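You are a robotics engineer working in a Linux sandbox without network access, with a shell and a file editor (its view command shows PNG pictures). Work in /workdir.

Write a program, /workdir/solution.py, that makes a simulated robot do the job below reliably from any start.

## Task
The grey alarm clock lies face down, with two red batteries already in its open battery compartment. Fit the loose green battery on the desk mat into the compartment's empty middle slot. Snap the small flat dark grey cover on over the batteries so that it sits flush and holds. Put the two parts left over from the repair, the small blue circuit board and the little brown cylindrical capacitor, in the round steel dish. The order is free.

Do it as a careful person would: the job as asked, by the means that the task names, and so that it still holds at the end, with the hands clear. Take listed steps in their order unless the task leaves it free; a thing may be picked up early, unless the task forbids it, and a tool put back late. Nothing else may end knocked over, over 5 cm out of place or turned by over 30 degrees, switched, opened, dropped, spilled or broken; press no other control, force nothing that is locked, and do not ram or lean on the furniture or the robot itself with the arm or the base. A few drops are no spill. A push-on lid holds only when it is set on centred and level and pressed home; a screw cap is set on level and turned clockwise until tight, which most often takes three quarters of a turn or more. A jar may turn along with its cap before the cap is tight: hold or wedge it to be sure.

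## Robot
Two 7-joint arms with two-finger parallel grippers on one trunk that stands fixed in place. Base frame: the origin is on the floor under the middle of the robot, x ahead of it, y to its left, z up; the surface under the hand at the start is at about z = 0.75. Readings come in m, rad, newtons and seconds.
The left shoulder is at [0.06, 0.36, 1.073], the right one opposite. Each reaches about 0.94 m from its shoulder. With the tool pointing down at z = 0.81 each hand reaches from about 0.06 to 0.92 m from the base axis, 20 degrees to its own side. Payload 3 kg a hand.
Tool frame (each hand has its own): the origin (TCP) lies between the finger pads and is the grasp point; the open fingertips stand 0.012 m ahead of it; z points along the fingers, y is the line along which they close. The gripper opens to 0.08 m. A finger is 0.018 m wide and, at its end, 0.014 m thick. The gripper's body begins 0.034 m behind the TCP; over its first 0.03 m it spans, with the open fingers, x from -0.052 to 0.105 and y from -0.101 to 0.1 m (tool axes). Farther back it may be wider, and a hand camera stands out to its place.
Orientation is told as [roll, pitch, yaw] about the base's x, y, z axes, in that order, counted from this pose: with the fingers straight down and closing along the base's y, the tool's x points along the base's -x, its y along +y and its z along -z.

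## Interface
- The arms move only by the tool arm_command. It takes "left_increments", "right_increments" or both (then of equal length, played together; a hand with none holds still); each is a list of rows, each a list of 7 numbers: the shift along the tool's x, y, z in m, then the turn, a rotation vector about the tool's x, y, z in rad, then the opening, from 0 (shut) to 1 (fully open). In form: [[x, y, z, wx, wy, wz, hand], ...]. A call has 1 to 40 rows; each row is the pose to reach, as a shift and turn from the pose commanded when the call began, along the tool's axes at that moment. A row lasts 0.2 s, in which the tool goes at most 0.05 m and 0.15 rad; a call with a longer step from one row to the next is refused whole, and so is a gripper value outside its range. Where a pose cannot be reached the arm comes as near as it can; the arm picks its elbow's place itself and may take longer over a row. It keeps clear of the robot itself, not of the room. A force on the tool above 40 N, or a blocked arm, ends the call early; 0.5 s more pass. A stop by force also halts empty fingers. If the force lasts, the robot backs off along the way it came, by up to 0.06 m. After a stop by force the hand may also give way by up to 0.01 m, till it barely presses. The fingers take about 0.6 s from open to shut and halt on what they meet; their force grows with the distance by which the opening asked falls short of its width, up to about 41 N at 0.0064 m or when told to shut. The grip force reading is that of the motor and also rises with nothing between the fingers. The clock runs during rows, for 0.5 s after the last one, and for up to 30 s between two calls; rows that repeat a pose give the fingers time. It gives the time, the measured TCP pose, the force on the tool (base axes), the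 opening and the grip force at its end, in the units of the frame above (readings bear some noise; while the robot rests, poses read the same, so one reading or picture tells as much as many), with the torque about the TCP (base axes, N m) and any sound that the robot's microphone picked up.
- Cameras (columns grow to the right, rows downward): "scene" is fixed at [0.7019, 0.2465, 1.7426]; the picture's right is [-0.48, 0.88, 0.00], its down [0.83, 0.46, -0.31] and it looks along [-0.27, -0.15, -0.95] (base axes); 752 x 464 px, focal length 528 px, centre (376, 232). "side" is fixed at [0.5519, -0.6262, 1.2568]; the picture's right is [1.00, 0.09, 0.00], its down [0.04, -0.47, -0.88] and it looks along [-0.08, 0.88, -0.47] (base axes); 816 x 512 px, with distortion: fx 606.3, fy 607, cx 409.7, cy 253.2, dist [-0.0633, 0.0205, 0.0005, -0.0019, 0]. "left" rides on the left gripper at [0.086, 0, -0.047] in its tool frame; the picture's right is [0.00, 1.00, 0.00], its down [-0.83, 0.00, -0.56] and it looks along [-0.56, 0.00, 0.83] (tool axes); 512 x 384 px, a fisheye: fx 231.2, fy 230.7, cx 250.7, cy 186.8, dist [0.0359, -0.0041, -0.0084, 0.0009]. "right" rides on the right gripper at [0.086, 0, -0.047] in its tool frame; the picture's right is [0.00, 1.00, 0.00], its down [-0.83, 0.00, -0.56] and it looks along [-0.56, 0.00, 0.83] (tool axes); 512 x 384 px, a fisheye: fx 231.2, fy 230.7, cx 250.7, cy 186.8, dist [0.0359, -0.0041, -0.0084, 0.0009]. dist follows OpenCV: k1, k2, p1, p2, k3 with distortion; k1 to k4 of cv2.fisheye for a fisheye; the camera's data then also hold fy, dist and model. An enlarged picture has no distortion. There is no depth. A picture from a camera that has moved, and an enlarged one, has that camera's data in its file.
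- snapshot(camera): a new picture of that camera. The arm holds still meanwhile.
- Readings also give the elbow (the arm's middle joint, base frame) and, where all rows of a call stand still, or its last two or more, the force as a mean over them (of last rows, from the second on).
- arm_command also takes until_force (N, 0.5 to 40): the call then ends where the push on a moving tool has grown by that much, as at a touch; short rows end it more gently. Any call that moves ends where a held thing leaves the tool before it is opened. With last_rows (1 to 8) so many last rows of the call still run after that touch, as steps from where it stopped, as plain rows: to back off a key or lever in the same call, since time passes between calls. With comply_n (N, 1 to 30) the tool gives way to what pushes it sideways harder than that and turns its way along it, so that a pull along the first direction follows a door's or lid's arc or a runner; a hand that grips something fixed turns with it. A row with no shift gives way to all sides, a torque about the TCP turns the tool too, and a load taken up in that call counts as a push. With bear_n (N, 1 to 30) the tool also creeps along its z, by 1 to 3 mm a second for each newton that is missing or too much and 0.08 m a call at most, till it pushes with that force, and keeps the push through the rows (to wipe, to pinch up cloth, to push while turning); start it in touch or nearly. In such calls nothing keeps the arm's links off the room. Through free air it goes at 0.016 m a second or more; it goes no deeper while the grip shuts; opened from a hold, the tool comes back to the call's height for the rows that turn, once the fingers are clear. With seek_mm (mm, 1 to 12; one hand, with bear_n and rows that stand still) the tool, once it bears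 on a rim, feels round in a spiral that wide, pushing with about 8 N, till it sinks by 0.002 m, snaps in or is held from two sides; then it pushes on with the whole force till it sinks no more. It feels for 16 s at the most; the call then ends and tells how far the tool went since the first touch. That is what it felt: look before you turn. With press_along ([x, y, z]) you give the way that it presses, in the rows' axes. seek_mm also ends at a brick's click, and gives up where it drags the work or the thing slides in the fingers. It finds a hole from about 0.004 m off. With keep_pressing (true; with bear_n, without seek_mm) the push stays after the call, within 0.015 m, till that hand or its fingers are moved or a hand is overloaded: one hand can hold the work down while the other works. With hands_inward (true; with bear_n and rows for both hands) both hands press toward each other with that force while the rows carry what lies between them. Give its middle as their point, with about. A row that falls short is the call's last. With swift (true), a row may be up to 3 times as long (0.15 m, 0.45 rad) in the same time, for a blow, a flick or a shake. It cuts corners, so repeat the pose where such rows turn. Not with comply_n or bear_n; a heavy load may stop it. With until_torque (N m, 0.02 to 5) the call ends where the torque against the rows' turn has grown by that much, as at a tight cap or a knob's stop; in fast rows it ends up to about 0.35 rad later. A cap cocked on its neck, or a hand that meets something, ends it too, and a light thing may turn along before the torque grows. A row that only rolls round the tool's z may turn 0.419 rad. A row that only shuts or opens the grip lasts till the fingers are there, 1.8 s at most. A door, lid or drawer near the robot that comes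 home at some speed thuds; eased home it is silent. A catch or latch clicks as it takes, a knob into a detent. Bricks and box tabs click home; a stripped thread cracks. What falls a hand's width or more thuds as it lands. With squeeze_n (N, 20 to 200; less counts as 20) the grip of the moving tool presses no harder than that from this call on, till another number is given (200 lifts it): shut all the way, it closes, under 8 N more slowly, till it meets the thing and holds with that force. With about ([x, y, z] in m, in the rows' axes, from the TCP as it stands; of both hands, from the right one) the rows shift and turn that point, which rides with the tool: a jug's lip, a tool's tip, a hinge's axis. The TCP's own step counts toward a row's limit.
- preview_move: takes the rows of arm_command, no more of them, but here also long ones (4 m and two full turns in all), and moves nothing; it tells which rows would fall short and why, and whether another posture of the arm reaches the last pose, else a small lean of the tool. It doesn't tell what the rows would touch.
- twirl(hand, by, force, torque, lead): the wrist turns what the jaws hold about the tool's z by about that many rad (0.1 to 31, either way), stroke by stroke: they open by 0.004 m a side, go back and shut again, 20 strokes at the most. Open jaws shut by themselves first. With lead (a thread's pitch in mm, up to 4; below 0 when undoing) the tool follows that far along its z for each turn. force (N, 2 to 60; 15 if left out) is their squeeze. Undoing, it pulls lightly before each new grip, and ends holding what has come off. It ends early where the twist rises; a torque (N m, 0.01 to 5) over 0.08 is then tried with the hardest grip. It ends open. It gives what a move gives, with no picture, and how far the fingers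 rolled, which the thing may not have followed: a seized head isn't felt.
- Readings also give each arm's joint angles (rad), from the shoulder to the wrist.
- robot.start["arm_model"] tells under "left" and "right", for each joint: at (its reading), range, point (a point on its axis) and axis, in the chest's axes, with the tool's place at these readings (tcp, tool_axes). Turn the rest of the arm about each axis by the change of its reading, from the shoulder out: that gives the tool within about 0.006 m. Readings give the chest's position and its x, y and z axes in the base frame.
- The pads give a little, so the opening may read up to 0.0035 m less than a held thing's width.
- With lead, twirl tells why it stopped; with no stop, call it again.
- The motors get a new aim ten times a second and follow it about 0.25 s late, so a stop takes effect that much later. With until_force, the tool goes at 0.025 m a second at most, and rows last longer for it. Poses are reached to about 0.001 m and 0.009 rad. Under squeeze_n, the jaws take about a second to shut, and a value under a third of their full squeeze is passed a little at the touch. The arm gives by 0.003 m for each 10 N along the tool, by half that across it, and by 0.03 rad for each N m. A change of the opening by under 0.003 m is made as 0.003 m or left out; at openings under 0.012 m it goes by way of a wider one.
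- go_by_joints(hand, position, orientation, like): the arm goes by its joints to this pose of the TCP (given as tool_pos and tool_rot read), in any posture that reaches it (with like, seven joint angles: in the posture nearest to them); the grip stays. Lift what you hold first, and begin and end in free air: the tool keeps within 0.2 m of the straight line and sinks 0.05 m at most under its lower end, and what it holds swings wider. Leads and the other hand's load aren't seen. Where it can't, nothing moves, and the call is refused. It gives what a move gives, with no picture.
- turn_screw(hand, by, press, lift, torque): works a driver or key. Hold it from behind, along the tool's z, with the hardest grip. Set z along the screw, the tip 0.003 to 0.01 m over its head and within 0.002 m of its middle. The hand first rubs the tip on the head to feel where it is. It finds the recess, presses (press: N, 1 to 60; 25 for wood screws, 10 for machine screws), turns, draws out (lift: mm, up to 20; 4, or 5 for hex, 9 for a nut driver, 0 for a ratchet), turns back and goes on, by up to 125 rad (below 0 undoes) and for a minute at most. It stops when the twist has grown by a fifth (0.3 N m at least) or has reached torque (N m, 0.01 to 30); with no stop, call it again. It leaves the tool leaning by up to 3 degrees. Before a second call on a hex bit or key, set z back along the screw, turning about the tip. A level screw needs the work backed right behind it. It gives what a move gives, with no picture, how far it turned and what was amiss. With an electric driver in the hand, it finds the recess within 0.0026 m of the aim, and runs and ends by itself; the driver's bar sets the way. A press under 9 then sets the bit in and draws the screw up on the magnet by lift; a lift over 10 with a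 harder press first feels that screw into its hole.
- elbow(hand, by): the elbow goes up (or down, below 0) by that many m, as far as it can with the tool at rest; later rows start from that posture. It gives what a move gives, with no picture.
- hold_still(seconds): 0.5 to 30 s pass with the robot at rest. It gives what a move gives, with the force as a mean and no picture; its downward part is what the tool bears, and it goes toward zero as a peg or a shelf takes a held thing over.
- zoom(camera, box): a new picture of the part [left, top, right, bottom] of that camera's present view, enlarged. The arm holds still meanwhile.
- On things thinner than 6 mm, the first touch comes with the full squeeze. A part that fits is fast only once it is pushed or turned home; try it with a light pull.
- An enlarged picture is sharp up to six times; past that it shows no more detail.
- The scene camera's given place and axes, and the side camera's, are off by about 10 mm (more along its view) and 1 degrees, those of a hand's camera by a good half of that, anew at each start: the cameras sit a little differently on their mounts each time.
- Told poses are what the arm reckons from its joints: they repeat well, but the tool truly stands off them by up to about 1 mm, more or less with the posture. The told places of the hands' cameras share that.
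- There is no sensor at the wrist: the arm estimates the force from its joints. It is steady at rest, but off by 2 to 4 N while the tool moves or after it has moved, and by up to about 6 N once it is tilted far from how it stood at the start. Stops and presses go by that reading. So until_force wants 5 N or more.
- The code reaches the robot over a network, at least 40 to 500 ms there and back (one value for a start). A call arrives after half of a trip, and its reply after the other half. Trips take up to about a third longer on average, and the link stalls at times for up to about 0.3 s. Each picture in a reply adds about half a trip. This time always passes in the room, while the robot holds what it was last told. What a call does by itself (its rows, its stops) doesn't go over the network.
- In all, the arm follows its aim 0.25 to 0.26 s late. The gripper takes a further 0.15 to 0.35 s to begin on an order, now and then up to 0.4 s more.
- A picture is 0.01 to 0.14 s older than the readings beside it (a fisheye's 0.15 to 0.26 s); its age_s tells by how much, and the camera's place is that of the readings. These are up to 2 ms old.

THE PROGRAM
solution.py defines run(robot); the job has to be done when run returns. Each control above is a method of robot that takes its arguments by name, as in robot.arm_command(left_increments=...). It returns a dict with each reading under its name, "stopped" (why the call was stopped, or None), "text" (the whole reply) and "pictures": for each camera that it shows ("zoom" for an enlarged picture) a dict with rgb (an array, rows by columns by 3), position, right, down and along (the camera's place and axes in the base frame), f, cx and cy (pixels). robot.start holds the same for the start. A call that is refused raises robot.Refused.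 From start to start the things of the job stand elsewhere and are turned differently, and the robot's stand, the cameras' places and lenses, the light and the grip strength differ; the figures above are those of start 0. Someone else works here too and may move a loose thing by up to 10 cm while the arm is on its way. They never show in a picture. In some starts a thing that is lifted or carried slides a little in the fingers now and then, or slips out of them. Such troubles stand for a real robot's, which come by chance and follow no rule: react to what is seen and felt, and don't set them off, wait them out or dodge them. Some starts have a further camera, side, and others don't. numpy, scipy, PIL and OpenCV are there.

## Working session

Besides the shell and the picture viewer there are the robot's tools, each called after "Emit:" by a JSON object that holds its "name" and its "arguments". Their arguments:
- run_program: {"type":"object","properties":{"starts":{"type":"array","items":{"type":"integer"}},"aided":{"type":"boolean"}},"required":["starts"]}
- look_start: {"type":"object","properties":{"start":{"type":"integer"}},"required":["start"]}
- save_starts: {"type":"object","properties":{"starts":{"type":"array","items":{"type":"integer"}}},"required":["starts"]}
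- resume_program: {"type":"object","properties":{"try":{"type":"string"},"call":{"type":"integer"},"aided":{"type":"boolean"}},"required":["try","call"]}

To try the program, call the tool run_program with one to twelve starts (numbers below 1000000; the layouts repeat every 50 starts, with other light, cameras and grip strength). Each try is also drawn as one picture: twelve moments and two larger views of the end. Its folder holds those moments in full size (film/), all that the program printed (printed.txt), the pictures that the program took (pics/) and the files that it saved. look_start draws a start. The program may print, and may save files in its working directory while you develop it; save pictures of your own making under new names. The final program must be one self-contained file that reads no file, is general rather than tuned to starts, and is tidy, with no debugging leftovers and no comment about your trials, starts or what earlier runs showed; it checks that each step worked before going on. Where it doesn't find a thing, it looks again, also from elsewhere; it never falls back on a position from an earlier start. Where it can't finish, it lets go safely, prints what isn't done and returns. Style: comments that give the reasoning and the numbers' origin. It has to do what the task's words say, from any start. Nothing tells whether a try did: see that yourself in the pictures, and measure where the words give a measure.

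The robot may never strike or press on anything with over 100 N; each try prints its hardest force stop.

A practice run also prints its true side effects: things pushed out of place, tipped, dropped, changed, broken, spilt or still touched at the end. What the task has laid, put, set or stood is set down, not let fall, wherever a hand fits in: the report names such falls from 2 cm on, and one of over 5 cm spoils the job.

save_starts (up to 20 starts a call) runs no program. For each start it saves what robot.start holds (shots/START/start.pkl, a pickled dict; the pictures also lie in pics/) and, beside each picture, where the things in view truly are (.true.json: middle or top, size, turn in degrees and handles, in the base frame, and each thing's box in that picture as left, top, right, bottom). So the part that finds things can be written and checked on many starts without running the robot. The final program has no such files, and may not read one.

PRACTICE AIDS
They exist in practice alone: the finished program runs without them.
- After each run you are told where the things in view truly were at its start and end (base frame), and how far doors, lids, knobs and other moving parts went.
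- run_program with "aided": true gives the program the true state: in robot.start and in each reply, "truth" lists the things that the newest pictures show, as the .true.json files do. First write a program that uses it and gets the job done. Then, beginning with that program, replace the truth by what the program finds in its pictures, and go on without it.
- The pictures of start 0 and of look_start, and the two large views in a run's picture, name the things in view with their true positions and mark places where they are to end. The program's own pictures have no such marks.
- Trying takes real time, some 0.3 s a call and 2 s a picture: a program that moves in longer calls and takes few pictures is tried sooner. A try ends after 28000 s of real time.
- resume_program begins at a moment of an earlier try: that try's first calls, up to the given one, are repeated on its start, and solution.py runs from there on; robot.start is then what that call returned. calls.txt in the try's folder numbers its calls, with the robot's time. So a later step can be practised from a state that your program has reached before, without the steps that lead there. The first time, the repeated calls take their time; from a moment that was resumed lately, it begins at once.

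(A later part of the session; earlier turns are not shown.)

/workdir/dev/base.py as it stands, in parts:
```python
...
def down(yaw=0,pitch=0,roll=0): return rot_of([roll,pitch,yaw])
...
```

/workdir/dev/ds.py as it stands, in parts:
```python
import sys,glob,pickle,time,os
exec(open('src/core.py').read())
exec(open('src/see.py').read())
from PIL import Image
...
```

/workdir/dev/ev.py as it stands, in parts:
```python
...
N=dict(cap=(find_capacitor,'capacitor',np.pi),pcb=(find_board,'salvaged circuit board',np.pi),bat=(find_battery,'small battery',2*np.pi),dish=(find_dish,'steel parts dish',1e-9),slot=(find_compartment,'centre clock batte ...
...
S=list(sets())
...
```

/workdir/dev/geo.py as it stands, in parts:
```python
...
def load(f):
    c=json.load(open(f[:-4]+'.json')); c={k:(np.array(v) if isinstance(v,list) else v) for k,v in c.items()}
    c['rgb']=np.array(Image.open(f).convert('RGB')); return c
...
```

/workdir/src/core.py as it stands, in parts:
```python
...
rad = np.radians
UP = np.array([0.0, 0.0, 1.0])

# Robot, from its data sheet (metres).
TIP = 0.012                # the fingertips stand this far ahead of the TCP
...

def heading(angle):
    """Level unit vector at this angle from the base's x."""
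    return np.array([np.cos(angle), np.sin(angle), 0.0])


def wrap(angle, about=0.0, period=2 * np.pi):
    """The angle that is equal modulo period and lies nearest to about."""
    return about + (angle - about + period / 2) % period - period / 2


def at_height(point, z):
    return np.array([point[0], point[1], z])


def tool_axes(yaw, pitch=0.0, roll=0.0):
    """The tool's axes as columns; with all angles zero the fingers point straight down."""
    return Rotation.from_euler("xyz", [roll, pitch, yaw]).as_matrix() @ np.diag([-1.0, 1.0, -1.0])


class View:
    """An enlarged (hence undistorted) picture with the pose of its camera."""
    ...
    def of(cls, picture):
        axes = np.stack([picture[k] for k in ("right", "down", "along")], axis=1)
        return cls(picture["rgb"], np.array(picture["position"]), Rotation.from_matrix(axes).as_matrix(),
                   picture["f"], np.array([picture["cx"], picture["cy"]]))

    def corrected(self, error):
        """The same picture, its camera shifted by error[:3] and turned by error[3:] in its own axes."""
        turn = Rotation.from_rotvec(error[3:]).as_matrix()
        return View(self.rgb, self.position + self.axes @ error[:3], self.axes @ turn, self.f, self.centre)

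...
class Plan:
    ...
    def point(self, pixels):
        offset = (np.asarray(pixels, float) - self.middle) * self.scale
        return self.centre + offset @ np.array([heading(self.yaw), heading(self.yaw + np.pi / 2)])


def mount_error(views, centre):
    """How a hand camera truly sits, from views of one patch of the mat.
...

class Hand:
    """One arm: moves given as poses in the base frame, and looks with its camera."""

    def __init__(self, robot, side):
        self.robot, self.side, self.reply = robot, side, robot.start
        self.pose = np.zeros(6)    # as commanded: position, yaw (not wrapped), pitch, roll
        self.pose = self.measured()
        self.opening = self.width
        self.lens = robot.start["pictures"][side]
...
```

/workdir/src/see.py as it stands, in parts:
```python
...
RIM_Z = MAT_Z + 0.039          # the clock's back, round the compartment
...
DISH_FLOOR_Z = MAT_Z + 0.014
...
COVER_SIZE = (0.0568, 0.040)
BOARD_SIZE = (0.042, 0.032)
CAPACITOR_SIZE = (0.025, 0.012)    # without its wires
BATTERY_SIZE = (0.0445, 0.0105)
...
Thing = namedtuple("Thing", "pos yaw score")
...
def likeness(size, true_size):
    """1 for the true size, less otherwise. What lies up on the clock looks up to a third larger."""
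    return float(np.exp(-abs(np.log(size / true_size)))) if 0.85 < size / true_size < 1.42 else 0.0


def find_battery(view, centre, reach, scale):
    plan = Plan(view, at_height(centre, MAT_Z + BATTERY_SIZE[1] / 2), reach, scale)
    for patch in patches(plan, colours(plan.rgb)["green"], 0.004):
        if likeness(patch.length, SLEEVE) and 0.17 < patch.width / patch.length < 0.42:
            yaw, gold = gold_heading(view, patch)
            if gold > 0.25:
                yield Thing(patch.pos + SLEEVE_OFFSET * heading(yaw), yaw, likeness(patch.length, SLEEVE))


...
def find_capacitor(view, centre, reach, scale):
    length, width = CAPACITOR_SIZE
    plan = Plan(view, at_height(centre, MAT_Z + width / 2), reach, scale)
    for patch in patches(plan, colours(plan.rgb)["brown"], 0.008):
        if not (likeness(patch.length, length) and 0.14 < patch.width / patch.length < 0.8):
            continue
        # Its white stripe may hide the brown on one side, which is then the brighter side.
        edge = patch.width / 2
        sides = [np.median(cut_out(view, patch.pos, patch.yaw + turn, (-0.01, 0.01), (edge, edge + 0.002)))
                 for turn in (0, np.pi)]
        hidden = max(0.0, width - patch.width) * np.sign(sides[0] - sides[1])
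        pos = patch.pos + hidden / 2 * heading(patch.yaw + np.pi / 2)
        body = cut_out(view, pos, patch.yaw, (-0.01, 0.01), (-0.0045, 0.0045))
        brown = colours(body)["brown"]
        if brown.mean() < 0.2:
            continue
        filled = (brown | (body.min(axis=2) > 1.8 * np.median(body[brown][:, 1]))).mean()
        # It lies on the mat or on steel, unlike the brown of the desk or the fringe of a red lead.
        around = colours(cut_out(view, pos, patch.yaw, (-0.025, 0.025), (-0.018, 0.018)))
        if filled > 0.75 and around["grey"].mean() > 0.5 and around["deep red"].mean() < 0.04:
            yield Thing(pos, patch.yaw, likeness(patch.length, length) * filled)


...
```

```bash
cd /workdir && python3 - <<'E'
s=open('src/core.py').read()
a=s.index('class Hand:')
new='''class Setback(Exception):
    """A step did not go as it should; it may be tried again."""


class Hand:
    """One arm: moves given as poses in the base frame, and looks with its camera."""

    def __init__(self, robot, side):
        self.robot, self.side, self.reply = robot, side, robot.start
        self.pose = np.zeros(6)    # as commanded: position, yaw (not wrapped), pitch, roll
        self.pose = self.measured()
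        self.opening = self.width
        self.lens = robot.start["pictures"][side]
        camera = View.of(self.lens)
        self.mount = self.axes.T @ (camera.position - self.pos), self.axes.T @ camera.axes
        self.error = np.zeros(6)

    pos = property(lambda self: self.pose[:3].copy())
    yaw = property(lambda self: self.pose[3])
    axes = property(lambda self: tool_axes(*self.pose[3:]))
    width = property(lambda self: self.reply[self.side + "_width"])
    force = property(lambda self: np.array(self.reply[self.side + "_ft_force"]))
    tip_z = property(lambda self: self.measured()[2] - TIP)

    def measured(self):
        roll, pitch, yaw = self.reply[self.side + "_tool_rot"]
        return np.r_[self.reply[self.side + "_tool_pos"], wrap(yaw, self.yaw), pitch, roll]

    def bearing(self, point):
        offset = point - SHOULDER[self.side]
        return np.arctan2(offset[1], offset[0])

    def easy_yaw(self, point):
        """The middle of the wrist's range, which spans 164 degrees to either side of it."""
        return self.bearing(point) + rad(-45 if self.side == "left" else 45)

    def follow(self, goal, opening=None, step=0.04, hold=0, **options):
        """Go straight from the commanded pose to goal; False if a force or a slip ended the move."""
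        if opening is not None:
            self.opening = opening
        way = goal - self.pose
        count = int(max(1, np.ceil(np.linalg.norm(way[:3]) / step), np.ceil(np.abs(way[3:]).sum() / 0.14)))
        poses = [self.pose + way * min(1, k / count) for k in range(1, count + hold + 1)]
        for first in range(0, len(poses), 20):    # 20 rows turn by under half a turn
            part, axes = poses[first:first + 20], self.axes
            rows = [np.r_[axes.T @ (p[:3] - self.pos),
                          Rotation.from_matrix(axes.T @ tool_axes(*p[3:])).as_rotvec(),
                          min(1.0, self.opening / FULL_OPENING)].tolist() for p in part]
            self.reply = self.robot.arm_command(**{self.side + "_increments": rows}, **options)
            self.pose = part[-1]
            if self.reply["stopped"]:
                self.pose = self.measured()
                return False
        return True

    def move(self, pos, yaw=None, pitch=0.0, roll=0.0, **options):
        """A move through free air. It starts from the measured pose, so errors do not add up."""
        goal = np.r_[pos, self.yaw if yaw is None else yaw, pitch, roll]
        self.pose = self.measured()
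        if not self.follow(goal, **options):
            raise Setback(self.reply["stopped"])

    def settle(self, pos, yaw, pitch=0.0, roll=0.0, **options):
        """A move ends up to 1 mm off; going there a second time takes that out."""
        self.move(pos, yaw, pitch, roll, **options)
        self.move(pos, yaw, pitch, roll)
        if np.linalg.norm(self.measured()[:3] - pos) > 0.003:
            raise Setback("a place is out of the arm's reach")

    def rise(self, z, **options):
        """Straight up till the TCP is at z, unless it is higher already."""
        pose = self.measured()
        if pose[2] < z - 0.002:
            self.move(at_height(pose, z), *pose[3:], **options)

    def set_opening(self, opening):
        self.follow(self.pose, opening, hold=4)

    def touch(self, z):
        """Go down till the tool bears on something, which is expected with the TCP at z.

        Rows of 2 mm keep the push under about 10 N. A stop well above z may be the drift of the force
        reading, so it counts only when it comes again at the same height.
        """
        goal, earlier = np.r_[at_height(self.pos, z - 0.007), self.pose[3:]], np.inf
        while not self.follow(goal, step=0.002, until_force=5):
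            if self.pos[2] < z + 0.002 or earlier - self.pos[2] < 0.001:
                break
            earlier = self.pos[2]
        return self.measured()[2]

    def picture(self, point, radius):
        """An enlarged picture of all within radius of the point."""
        pose = self.measured()
        axes = tool_axes(*pose[3:])
        camera = View(None, pose[:3] + axes @ self.mount[0], axes @ self.mount[1], 0, 0).corrected(self.error)
        local = (point - camera.position) @ camera.axes
        off_axis = np.hypot(*local[:2])
        middle = (np.array([self.lens["cx"], self.lens["cy"]])
                  + self.lens["f"] * np.arctan2(off_axis, local[2]) * local[:2] / max(off_axis, 1e-9))
        half = self.lens["f"] * np.arctan2(radius, np.linalg.norm(local))
        middle = np.clip(middle, half + 1, np.array(self.lens["rgb"].shape[1::-1]) - half - 1)
        reply = self.robot.zoom(camera=self.side, box=np.r_[middle - half, middle + half].tolist())
        return View.of(reply["pictures"]["zoom"]).corrected(self.error)

    def look(self, point, distance, radius, yaw, pitch=rad(16)):
        """Bring the camera over the point, as near to this yaw as the arm allows, and take a picture.

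        The point lies 18 degrees off the lens's axis, on the side away from the fingers, which leaves
        them out of the picture; a pitch of 16 degrees then looks straight down on it.
        """
        sight = self.mount[0] + distance * self.mount[1] @ [0, -np.sin(rad(18)), np.cos(rad(18))]

        def strain(turn):
            wrist = point - tool_axes(turn, pitch) @ (sight + WRIST * UP)
            return max(0.0, np.linalg.norm(wrist - SHOULDER[self.side]) - WRIST_REACH), abs(turn - yaw)

        easy = self.easy_yaw(point)
        yaw = min([np.clip(yaw, easy - TURN, easy + TURN), *np.linspace(easy - TURN, easy + TURN, 31)], key=strain)
        pos = point - tool_axes(yaw, pitch) @ sight
        self.rise(min(pos[2], TRAVEL_Z))
        self.move(pos, yaw, pitch, hold=1)
        return self.picture(point, radius)

    def calibration_views(self, spot):
        # Half a turn in all shows the sideways error; other tilts and distances show the rest.
        stations = ((-90, 16, 0.15, (0.02, 0)), (-45, -12, 0.17, (0, 0)), (0, 16, 0.15, (-0.02, 0.02)),
                    (0, 30, 0.27, (0, 0)), (45, -12, 0.17, (0, 0)), (90, 16, 0.15, (0, -0.02)))
        middle = (2 * self.bearing(spot) + self.easy_yaw(spot)) / 3
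        return [self.look(spot + [*shift, 0], distance, 0.085, middle + rad(turn), rad(pitch))
                for turn, pitch, distance, shift in stations]
'''
s=s[:a]+new
a=s.index('# Robot, from'); b=s.index('def heading')
s=s[:a]+'''# The robot (metres), from its data sheet and the joints in its arm model.
TIP = 0.012                # the fingertips stand this far ahead of the TCP
WRIST = 0.207              # and the wrist this far behind it
WRIST_REACH = 0.76         # from the shoulder, a little short of the stretched arm
TURN = rad(150)            # the wrist's range to either side, less a margin
STIFFNESS = 2200           # N/m with which the arm bears down when sent below a surface
FULL_OPENING = 0.08
SHOULDER = {"left": np.array([0.06, 0.36, 1.073]), "right": np.array([0.06, -0.36, 1.073])}
PARK = {"left": (0.45, 0.48, 1.05), "right": (0.36, -0.48, 1.08)}

# Heights: the mat lies 3 mm thick on the desk; nothing on it is taller than 43 mm, the jug beside it 133 mm.
MAT_Z = 0.753
CARRY_Z = MAT_Z + 0.051 + TIP    # low, so that what slips out has not far to fall
TRAVEL_Z = MAT_Z + 0.112         # the gripper's body, 34 mm above the TCP, clears the jug


'''+s[b:]
open('src/core.py','w').write(s)

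s=open('src/see.py').read()
s=s.replace('''        if filled > 0.75 and around["grey"].mean() > 0.5 and around["deep red"].mean() < 0.04:
            yield Thing(pos, patch.yaw, likeness(patch.length, length) * filled)''','''        score = likeness(patch.length, length) * filled * min(1.0, around["grey"].mean() / 0.8)
        if filled > 0.75 and score > 0.5 and around["deep red"].mean() < 0.04:
            yield Thing(pos, patch.yaw, score)''')
open('src/see.py','w').write(s)
E
cat > src/job.py <<'E'


# For each thing: its finder, the camera's distance and the picture's radius for a close look, the height
# at which it is seen, and for those that are lifted their width and the squeeze (N).
Kind = namedtuple("Kind", "name find distance radius z width squeeze", defaults=(0, 0))
CAPACITOR = Kind("capacitor", find_capacitor, 0.19, 0.06, MAT_Z, CAPACITOR_SIZE[1], 20)
BOARD = Kind("circuit board", find_board, 0.19, 0.06, MAT_Z, BOARD_SIZE[1], 20)
BATTERY = Kind("battery", find_battery, 0.19, 0.06, MAT_Z, BATTERY_SIZE[1], 40)
COVER = Kind("cover", find_cover, 0.15, 0.06, MAT_Z, COVER_SIZE[1], 30)
DISH = Kind("dish", find_dish, 0.25, 0.115, MAT_Z)
COMPARTMENT = Kind("battery compartment", find_compartment, 0.13, 0.045, RIM_Z)

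# Wide views from above these points take in all of the desk that the hand works on.
STATIONS = {"left": ((0.58, 0.42), (0.58, 0.17), (0.50, -0.10)), "right": ((0.50, -0.13), (0.64, -0.08))}


class Worker(Hand):
    """A hand that finds things, picks them up and sets them down."""

    def __init__(self, robot, side):
        super().__init__(robot, side)
        self.overview, self.known, self.ready = [], {}, False
        self.load = None    # the kind of thing in the fingers
        self.taken = None   # the pose at which it was taken

    def park(self):
        self.rise(TRAVEL_Z)
        self.move(np.array(PARK[self.side]), 0.0)

    def survey(self, shift=0.0, yaw=0.0):
        spots = [np.array([x + shift, y - shift, MAT_Z]) for x, y in STATIONS[self.side]]
        self.overview = [(self.look(spot, 0.38, 0.21, yaw), spot) for spot in spots]

    def sightings(self, kind, views):
        """The three best matches in wide views; close looks decide between them."""
        found = [thing for view, spot in views for thing in kind.find(view, spot, 0.25, 0.0008)]
        return sorted(found, key=lambda thing: -thing.score)[:3]

    def prepare(self):
        """Survey the desk, then measure the camera's mount over the open mat where the loose parts lie."""
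        self.survey()
        parts = [thing.pos for kind in (BATTERY, BOARD, CAPACITOR)
                 for thing in self.sightings(kind, self.overview)[:1] if thing.score > 0.85]
        spots = [np.mean(parts, axis=0)] if parts else []
        for spot in spots + [spot for _, spot in self.overview]:
            spot = at_height(spot, MAT_Z)
            error = mount_error(self.calibration_views(spot), spot)
            if error is not None:
                self.error, self.ready = error[:6], True
                self.overview = [(view.corrected(self.error), spot) for view, spot in self.overview]
                return
        raise Setback("the camera's mount could not be measured")

    def leads(self, kind):
        """Where to look for a thing: where it was, round there, then all over the desk from two more sides."""
        first = [self.known[kind]] if kind in self.known else self.sightings(kind, self.overview)
        for lead in first[:1]:
            yield lead
            spot = at_height(lead.pos, MAT_Z)
            yield from self.sightings(kind, [(self.look(spot, 0.30, 0.19, self.yaw), spot)])
        for shift, yaw in ((0.0, 0.0), (0.07, rad(-80)), (-0.07, rad(80))):
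            self.survey(shift, yaw)
            yield from self.sightings(kind, self.overview)

    def close_look(self, kind, lead):
        """The thing near this lead, seen from straight above so that its height does not matter, or None."""
        for _ in range(3):
            spot = at_height(lead.pos, kind.z)
            yaw = wrap(lead.yaw, np.clip(self.yaw, *(self.easy_yaw(spot) + rad([-60, 60]))), np.pi)
            self.view = self.look(spot, kind.distance, kind.radius, yaw)
            lead = max(kind.find(self.view, spot, 0.06, 0.0002), key=lambda thing: thing.score, default=None)
            if lead is None or np.linalg.norm((lead.pos - spot)[:2]) < 0.012:
                return lead
        return None

    def locate(self, kind):
        for lead in self.leads(kind):
            thing = self.close_look(kind, lead)
            if thing:
                self.known[kind] = thing
                return thing
        raise Setback(f"the {kind.name} is nowhere to be seen")

    def pick(self, kind, spot, yaw, clearance):
        """Take a thing across its width at spot, with the fingertips this far over what it lies on."""
        self.rise(TRAVEL_Z)
        self.move(at_height(spot, TRAVEL_Z), yaw, opening=kind.width + 0.007)
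        self.settle(at_height(spot, CARRY_Z), yaw)
        self.move(at_height(spot, self.touch(MAT_Z + TIP) + clearance))
        self.follow(self.pose, 0.0, squeeze_n=kind.squeeze)
        # The pads give, so the reading may be up to 3.5 mm short.
        if not -0.004 < self.width - kind.width < 0.0015:
            self.set_opening(kind.width + 0.007)
            raise Setback(f"the fingers missed the {kind.name}")
        self.load, self.taken = kind, self.measured()
        self.rise(max(CARRY_Z, self.taken[2] + 0.015), step=0.02)

    def release(self, gap=0.006):
        """Open just enough to come clear, and go up."""
        kind, self.load = self.load, None
        self.set_opening(kind.width + gap)
        self.known[kind] = Thing(self.pos, self.yaw, 1.0)
        self.rise(self.pos[2] + 0.025, step=0.008)

    def holding(self):
        return self.load is not None and self.width > self.load.width - 0.004

    def let_go(self):
        """After a setback: what is still held goes back where it was taken from."""
        if self.holding():
            self.rise(CARRY_Z)
            self.move(at_height(self.taken, max(CARRY_Z, self.taken[2] + 0.015)), self.taken[3])
            self.touch(self.taken[2])
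            self.release()
        elif self.load:
            self.known[self.load] = Thing(self.pos, self.yaw, 1.0)
            self.load = None
        self.rise(TRAVEL_Z)


def in_dish(thing, dish):
    return np.linalg.norm((thing.pos - dish.pos)[:2]) < 0.052    # its floor is 115 mm across


def put_in_dish(hand, kind, offset):
    """Set a part down on the dish's floor, offset from the middle so that both lie side by side."""
    dish = hand.locate(DISH)
    part = hand.locate(kind)
    if in_dish(part, dish):
        return
    hand.pick(kind, part.pos, wrap(part.yaw, hand.easy_yaw(part.pos) - rad(60), np.pi), 0.0005)
    for _ in range(3):
        # The gripper's long side and its camera are turned away from the jug beyond the mat's end.
        yaw = max(rad(-90), hand.easy_yaw(dish.pos) - TURN)
        hand.settle(at_height(dish.pos + offset * heading(yaw + np.pi / 2), CARRY_Z), yaw, step=0.03)
        height = hand.touch(DISH_FLOOR_Z + TIP)
        if not hand.holding():
            raise Setback(f"the {kind.name} slipped out")
        if -0.004 < height - (DISH_FLOOR_Z + TIP) < 0.007:
            hand.release()
            if in_dish(hand.locate(kind), hand.locate(DISH)):
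                return
            raise Setback(f"the {kind.name} is not in the dish")
        dish = hand.locate(DISH)
    raise Setback("the dish's floor was not where it was seen")


def along(slot, distance, z):
    """A point on the middle slot's axis, this far from its middle toward the spring."""
    return at_height(slot.pos + distance * heading(slot.yaw), z)


def lay_battery(hand):
    """Lay the battery into the slot, minus end down before the spring, plus end on the contact block."""
    battery = hand.locate(BATTERY)
    easy = hand.easy_yaw(battery.pos)
    way = 1 if abs(wrap(battery.yaw - easy)) < TURN else -1    # -1: the hand is turned half round
    hand.pick(BATTERY, battery.pos + 0.011 * heading(battery.yaw),
              wrap(battery.yaw + np.pi * (way < 0), easy), 0.0015)
    if hand.taken[2] > MAT_Z + TIP + 0.004:
        raise Setback("the battery does not lie on the mat")
    reach = (hand.taken[:3] - battery.pos) @ heading(battery.yaw) + BATTERY_SIZE[0] / 2
    minus_end = np.array([way * reach, 0, TIP + 0.0015 - BATTERY_SIZE[1] / 2])

    slot = hand.known[COMPARTMENT]
    hand.move(along(slot, -0.06, CARRY_Z), wrap(slot.yaw + np.pi * (way > 0), hand.easy_yaw(slot.pos)), step=0.03)
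    slot = hand.locate(COMPARTMENT)
    yaw, pitch = wrap(slot.yaw + np.pi * (way > 0), hand.easy_yaw(slot.pos)), -way * rad(20)
    pos = along(slot, 0.018, RIM_Z - 0.0035) - tool_axes(yaw, pitch) @ minus_end
    hand.move(pos + 0.03 * UP, yaw, pitch)
    hand.settle(pos + 0.013 * UP, yaw, pitch)
    hand.follow(np.r_[pos, yaw, pitch, 0], step=0.002, until_force=6)
    if not hand.holding() or hand.measured()[2] > pos[2] + 0.004:
        raise Setback("the battery did not go into the slot")
    hand.release(gap=0.002)


def battery_in_slot(hand):
    """The compartment, and whether the green battery lies along its middle with the plus end at the block."""
    slot = hand.locate(COMPARTMENT)
    for battery in find_battery(hand.view, at_height(slot.pos, RIM_Z - 0.01), 0.05, 0.0002):
        hand.known[BATTERY] = battery
        offset = battery.pos - slot.pos
        print('   battery', np.round([offset @ heading(slot.yaw), offset @ heading(slot.yaw + np.pi / 2)], 4), np.degrees(wrap(battery.yaw - slot.yaw - np.pi)))
        if -0.009 < offset @ heading(slot.yaw) < 0.004 and abs(offset @ heading(slot.yaw + np.pi / 2)) < 0.004 \
                and abs(wrap(battery.yaw - slot.yaw - np.pi)) < rad(12):
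            return slot, True
    return slot, False


def pinch(hand, slot, push):
    """Squeeze the battery against its spring so that the plus end drops off the block."""
    yaw = wrap(slot.yaw - np.pi / 2, hand.easy_yaw(slot.pos))

    def stance(width, roll, z=RIM_Z - push / STIFFNESS):
        return np.r_[along(slot, 0.037, z) - tool_axes(yaw, 0, roll) @ [0, width / 2, TIP], yaw, 0, roll]

    above = stance(0.066, -0.04, RIM_Z + 0.012)
    hand.move(above[:3] + 0.015 * UP, *above[3:], opening=0.066)
    hand.settle(above[:3], *above[3:])
    hand.follow(stance(0.066, -0.04), step=0.003, hold=1)
    for width, roll in ((0.0625, -0.04), (0.059, -0.04), (0.0555, -0.04), (0.0555, 0), (0.061, 0)):
        hand.follow(stance(width, roll), width, hold=3)
    hand.follow(stance(0.061, 0, RIM_Z + 0.02), step=0.008)


def press_battery(hand, slot):
    """Press on the plus end with shut fingers; True if they get down to the top of a seated battery."""
    yaw = wrap(slot.yaw - np.pi / 2, hand.easy_yaw(slot.pos))
    hand.move(along(slot, -0.009, RIM_Z + 0.03 + TIP), yaw, opening=0.0, hold=3)
    hand.settle(along(slot, -0.009, RIM_Z + 0.012 + TIP), yaw)
    hand.follow(np.r_[along(slot, -0.009, RIM_Z - 0.007 + TIP), yaw, 0, 0], step=0.002, hold=2)
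    height = hand.tip_z
    print('   press', height)
    hand.follow(np.r_[along(slot, -0.009, RIM_Z + 0.02 + TIP), yaw, 0, 0], step=0.008)
    return height < RIM_Z - 0.001


def fit_battery(hand):
    slot, laid = battery_in_slot(hand)
    if not laid:
        lay_battery(hand)
        slot, laid = battery_in_slot(hand)
    for push in (11, 11, 13, 16, 20):
        if not laid:
            raise Setback("the battery does not lie in the slot")
        pinch(hand, slot, push)
        slot, laid = battery_in_slot(hand)
        if laid and press_battery(hand, slot):
            slot, laid = battery_in_slot(hand)
            if laid:
                return
    raise Setback("the battery would not go down")


def fit_cover(hand):
    cover = hand.locate(COVER)
    hand.pick(COVER, cover.pos, wrap(cover.yaw, hand.easy_yaw(cover.pos), np.pi), 0.0003)
    turn = wrap(hand.taken[3] - cover.yaw, period=2 * np.pi)
    turn = np.pi * round(turn / np.pi)
    shift = (hand.taken[:3] - cover.pos) @ heading(cover.yaw)
    slot = hand.known[COMPARTMENT]
    hand.move(along(slot, 0.06, CARRY_Z + 0.005), wrap(slot.yaw + turn, hand.easy_yaw(slot.pos)), step=0.03)
    slot = hand.locate(COMPARTMENT)
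    yaw = wrap(slot.yaw + turn, hand.easy_yaw(slot.pos))
    hand.move(along(slot, shift, RIM_Z + 0.03 + TIP), yaw)
    hand.settle(along(slot, shift, RIM_Z + 0.008 + TIP), yaw)
    print('   cover touch', hand.touch(RIM_Z + 0.0015 + TIP) - TIP)
    if not hand.holding():
        raise Setback("the cover slipped out")
    hand.release()
    cover = hand.close_look(COVER._replace(z=RIM_Z + 0.003), slot)
    if cover:
        offset = cover.pos - slot.pos
        print('   cover', np.round([offset @ heading(slot.yaw), offset @ heading(slot.yaw + np.pi / 2)], 4), np.degrees(wrap(cover.yaw - slot.yaw)), cover.score)
    yaw = wrap(slot.yaw - np.pi / 2, hand.easy_yaw(slot.pos))
    hand.move(along(slot, 0, RIM_Z + 0.03 + TIP), yaw, opening=0.0, hold=3)
    hand.settle(along(slot, 0, RIM_Z + 0.008 + TIP), yaw)
    before = hand.touch(RIM_Z + 0.003 + TIP)
    snapped = False
    for push in range(8, 42, 3):
        if not hand.follow(np.r_[along(slot, 0, before - push / STIFFNESS), yaw, 0, 0], step=0.002, hold=1):
            break
        if "snap" in str(hand.reply.get("heard")):
            snapped = True
            break
    print('   snap', snapped, push, hand.force, before - TIP, hand.tip_z)
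    hand.follow(np.r_[along(slot, 0, RIM_Z + 0.008 + TIP), yaw, 0, 0], step=0.005)
    print('   after', hand.touch(RIM_Z + 0.0016 + TIP) - TIP)
    hand.rise(CARRY_Z + 0.02)
    if not snapped:
        raise Setback("the cover did not snap")


def run(robot):
    left, right = Worker(robot, "left"), Worker(robot, "right")
    steps = {"the capacitor is not in the dish": (right, lambda: put_in_dish(right, CAPACITOR, -0.026)),
             "the circuit board is not in the dish": (right, lambda: put_in_dish(right, BOARD, 0.018)),
             "the battery is not fitted": (left, lambda: fit_battery(left)),
             "the cover is not on": (left, lambda: fit_cover(left))}
    busy = None
    for name, (hand, step) in steps.items():
        if busy is not hand:
            (left if hand is right else right).park()
            busy = hand
        for _ in range(3):
            try:
                if not hand.ready:
                    hand.prepare()
                step()
                print('done: not', name)
                break
            except Setback as setback:
                print(name, ':', setback)
                hand.let_go()
        else:
            if hand is left:
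                break
    busy.park()
E
cat > dev/logwrap.py <<'E'


_run = run
def run(robot):
    import traceback, time, inspect
    np.set_printoptions(suppress=True, precision=4, linewidth=200)
    T = {}; S = dict(n=0, pics=0, inhand={}, t=0)
    names = {'small battery': 'bat', 'capacitor': 'cap', 'salvaged circuit board': 'pcb', 'battery cover': 'cov', 'steel parts dish': 'dish', 'alarm clock': 'clock'}
    def merge(r, where):
        ts = [t for t in r.get('truth', []) if t['name'] in names]
        for t in ts:
            n = names[t['name']]; p = np.array(t['centre'])
            held = None
            for side in ('left', 'right'):
                if side + '_tool_pos' in r and r[side + '_gripper_force'] > 8 and r[side + '_width'] > 0.003:
                    ro = r[side + '_tool_rot']; A = tool_axes(ro[2], ro[1], ro[0]); loc = A.T @ (p - r[side + '_tool_pos'])
                    if np.linalg.norm(loc) < 0.03 and abs(loc[1]) < 0.005 and n not in ('dish', 'clock'): held = np.r_[loc * 1000, np.degrees(wrap(rad(t['yaw']) - ro[2], 0, np.pi)), t['tilt']]
            if held is not None:
                old = S['inhand'].get(n)
                if old is None or np.abs(old[:3] - held[:3]).max() > 1.3 or abs(old[3] - held[3]) > 2.5:
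                    print(f'    [{S["n"]}] {"held" if old is None else "SLID"} {n}', np.round(held, 1), 'w %.1f' % (1000 * min(r['left_width'], r['right_width'], key=lambda w: w if w > 0.003 else 1)), where)
                    S['inhand'][n] = held
            elif 'left_tool_pos' in r:
                S['inhand'].pop(n, None)
                if n in T and np.linalg.norm(np.array(T[n]['centre']) - p) > 0.0025:
                    print(f'    [{S["n"]}] {n} now', t['centre'], t['yaw'], t['tilt'], 'from', T[n]['centre'], where)
            if held is not None or n not in T or ('left_tool_pos' in r and np.linalg.norm(np.array(T[n]['centre']) - p) > 0.0025): T[n] = t
    class Px:
        start = robot.start
        Refused = robot.Refused
        def __getattr__(s, k):
            def f(**kw):
                r = getattr(robot, k)(**kw); S['n'] += 1; S['pics'] += k == 'zoom'; S['t'] = r.get('t', S['t'])
                fr = inspect.currentframe(); st = []
                while fr: st.append(fr.f_code.co_name); fr = fr.f_back
                where = '<'.join(x for x in st[1:7] if x not in ('follow', 'run', '<lambda>', '<module>'))
                merge(r, where)
                odd = [l[:260] for l in r['text'].split('\n') if k != 'zoom' and not l.startswith(('left', 'right', 't:', 'chest', 'truth')) and 'changed by as much' not in l]
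                if odd: print(f'    [{S["n"]}]', where, odd)
                return r
            return f
    merge(robot.start, 'start')
    try: _run(Px())
    except Exception: print(traceback.format_exc())
    print('calls', S['n'], 'pics', S['pics'], 't', S['t'])
E
cat > dev/mk.sh <<'E'
#!/bin/sh
# mk.sh [dev]
cd /workdir; cat src/head.py src/core.py src/see.py src/job.py > solution.py 2>/dev/null
[ "$1" = dev ] && cat dev/logwrap.py >> solution.py
python3 -c "import ast;ast.parse(open('solution.py').read())" && python3 -c "import solution" && rm -rf __pycache__
E
chmod +x dev/mk.sh; touch src/head.py; sed -i 's/plan = Plan(view, at_height(centre, MAT_Z + BATTERY_SIZE\[1\] \/ 2), reach, scale)/plan = Plan(view, centre + BATTERY_SIZE[1] \/ 2 * UP, reach, scale)/' src/see.py; dev/mk.sh dev; python3 dev/ev.py cap bat
```

```text
== cap
1 ['', '', '-8.6 -0.4 -0.7d s0.93 | 289.9 75.8 -40.0d s0.53', 'CLOSE', '-0.1 -0.7 0.4d s0.88']
2 ['', '-9.2 0.2 6.7d s0.86 | 210.6 74.7 -56.9d s0.60', '-1.7 -3.5 0.1d s1.00', 'CLOSE', '0.2 -1.3 -0.3d s0.99']
53 ['', '', '3.7 2.6 1.5d s0.98', 'CLOSE', '0.6 0.8 -0.8d s0.99']
54 ['', '-0.7 -4.5 0.7d s0.88', '-2.6 3.4 0.7d s0.95', 'CLOSE', '0.1 -0.2 0.7d s0.94']
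55 ['-215.4 290.3 77.0d s0.60', '4.3 -9.1 1.7d s0.97', '11.0 -2.2 1.0d s0.98', 'CLOSE', '0.3 -0.9 1.0d s0.99']
56 ['716.4 97.6 41.0d s0.70', '0.7 0.4 -0.4d s0.99', '1.4 1.9 -4.0d s0.87 | 174.4 -170.9 -81.3d s0.60', 'CLOSE', '-0.2 -0.3 -0.9d s0.83']
57 ['-392.2 -297.2 -90.0d s0.80 | -52.4 -172.3 -16.4d s0.54', '-4.6 -9.2 0.0d s0.95 | -392.4 -287.8 80.0d s0.81 | -395.4 -147.2 -90.0d s0.65 | -188.2 -132.8 7.9d s0.64', '', 'CLOSE', '0.5 -0.7 0.0d s0.98']
58 ['-322.1 268.7 -18.0d s0.78 | -295.8 -11.5 -18.0d s0.78', '-0.3 7.3 0.4d s1.00', '10.4 -3.1 -2.1d s0.96', 'CLOSE', '-0.5 -0.2 -0.3d s0.99']
59 ['-719.8 -57.7 -9.0d s0.86', '', '-0.7 6.1 1.3d s0.97', 'CLOSE', '-0.4 -1.1 0.5d s0.98']
60 ['', '2.2 -0.8 -0.1d s0.96 | -78.5 -158.3 1.7d s0.66 | 177.6 -110.5 -17.1d s0.64', '2.3 -1.7 -0.5d s0.94', 'CLOSE', '0.4 0.4 0.5d s0.98']
1.963451623916626
== bat
1 ['', '-8.9 -1.0 0.5d s0.99', '-8.7 0.6 0.3d s0.99', 'CLOSE', '-0.6 -0.3 -0.3d s0.99', '-0.4 -0.7 0.3d s1.00']
2 ['', '5.4 -7.9 1.9d s1.00', '1.0 0.2 0.9d s0.97', 'CLOSE', '0.5 -0.2 -0.4d s0.98', '0.4 -0.3 0.2d s1.00']
53 ['', '-2.1 4.8 -0.0d s0.99', '-0.1 5.0 2.1d s0.99', 'CLOSE', '0.1 1.0 -0.7d s0.99', '0.9 -1.2 -0.6d s1.00']
54 ['', '', '-4.3 6.5 -2.0d s0.99', 'CLOSE', '-0.5 -0.1 -0.6d s0.99', '']
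55 ['', '', '-11.5 2.4 0.8d s0.98', 'CLOSE', '-0.0 0.1 0.5d s0.99', '0.2 -0.3 0.2d s0.99']
56 ['', '', '-4.4 1.2 -1.0d s0.99', 'CLOSE', '0.3 -0.3 0.0d s1.00', '-1.5 0.8 -0.0d s1.00']
57 ['', '', '-1.3 3.0 0.7d s0.99', 'CLOSE', '-0.3 -0.1 -0.0d s0.99', '-0.1 0.8 -0.0d s1.00']
58 ['', '-0.1 7.4 -0.4d s0.99', '8.5 -6.7 -0.2d s0.94', 'CLOSE', '-0.7 0.8 -0.2d s0.99', '-0.6 -0.2 -0.1d s1.00']
59 ['', '0.0 -1.1 -0.3d s0.99', '5.7 -6.9 -0.4d s0.96', 'CLOSE', '0.3 0.1 0.4d s1.00', '-0.7 0.0 0.5d s0.99']
60 ['', '-4.1 -0.4 -0.3d s0.99', '-3.0 3.5 0.9d s0.99', 'CLOSE', '0.3 -0.5 -0.0d s1.00', '-0.2 0.3 -0.1d s1.00']
1.9239296913146973
```

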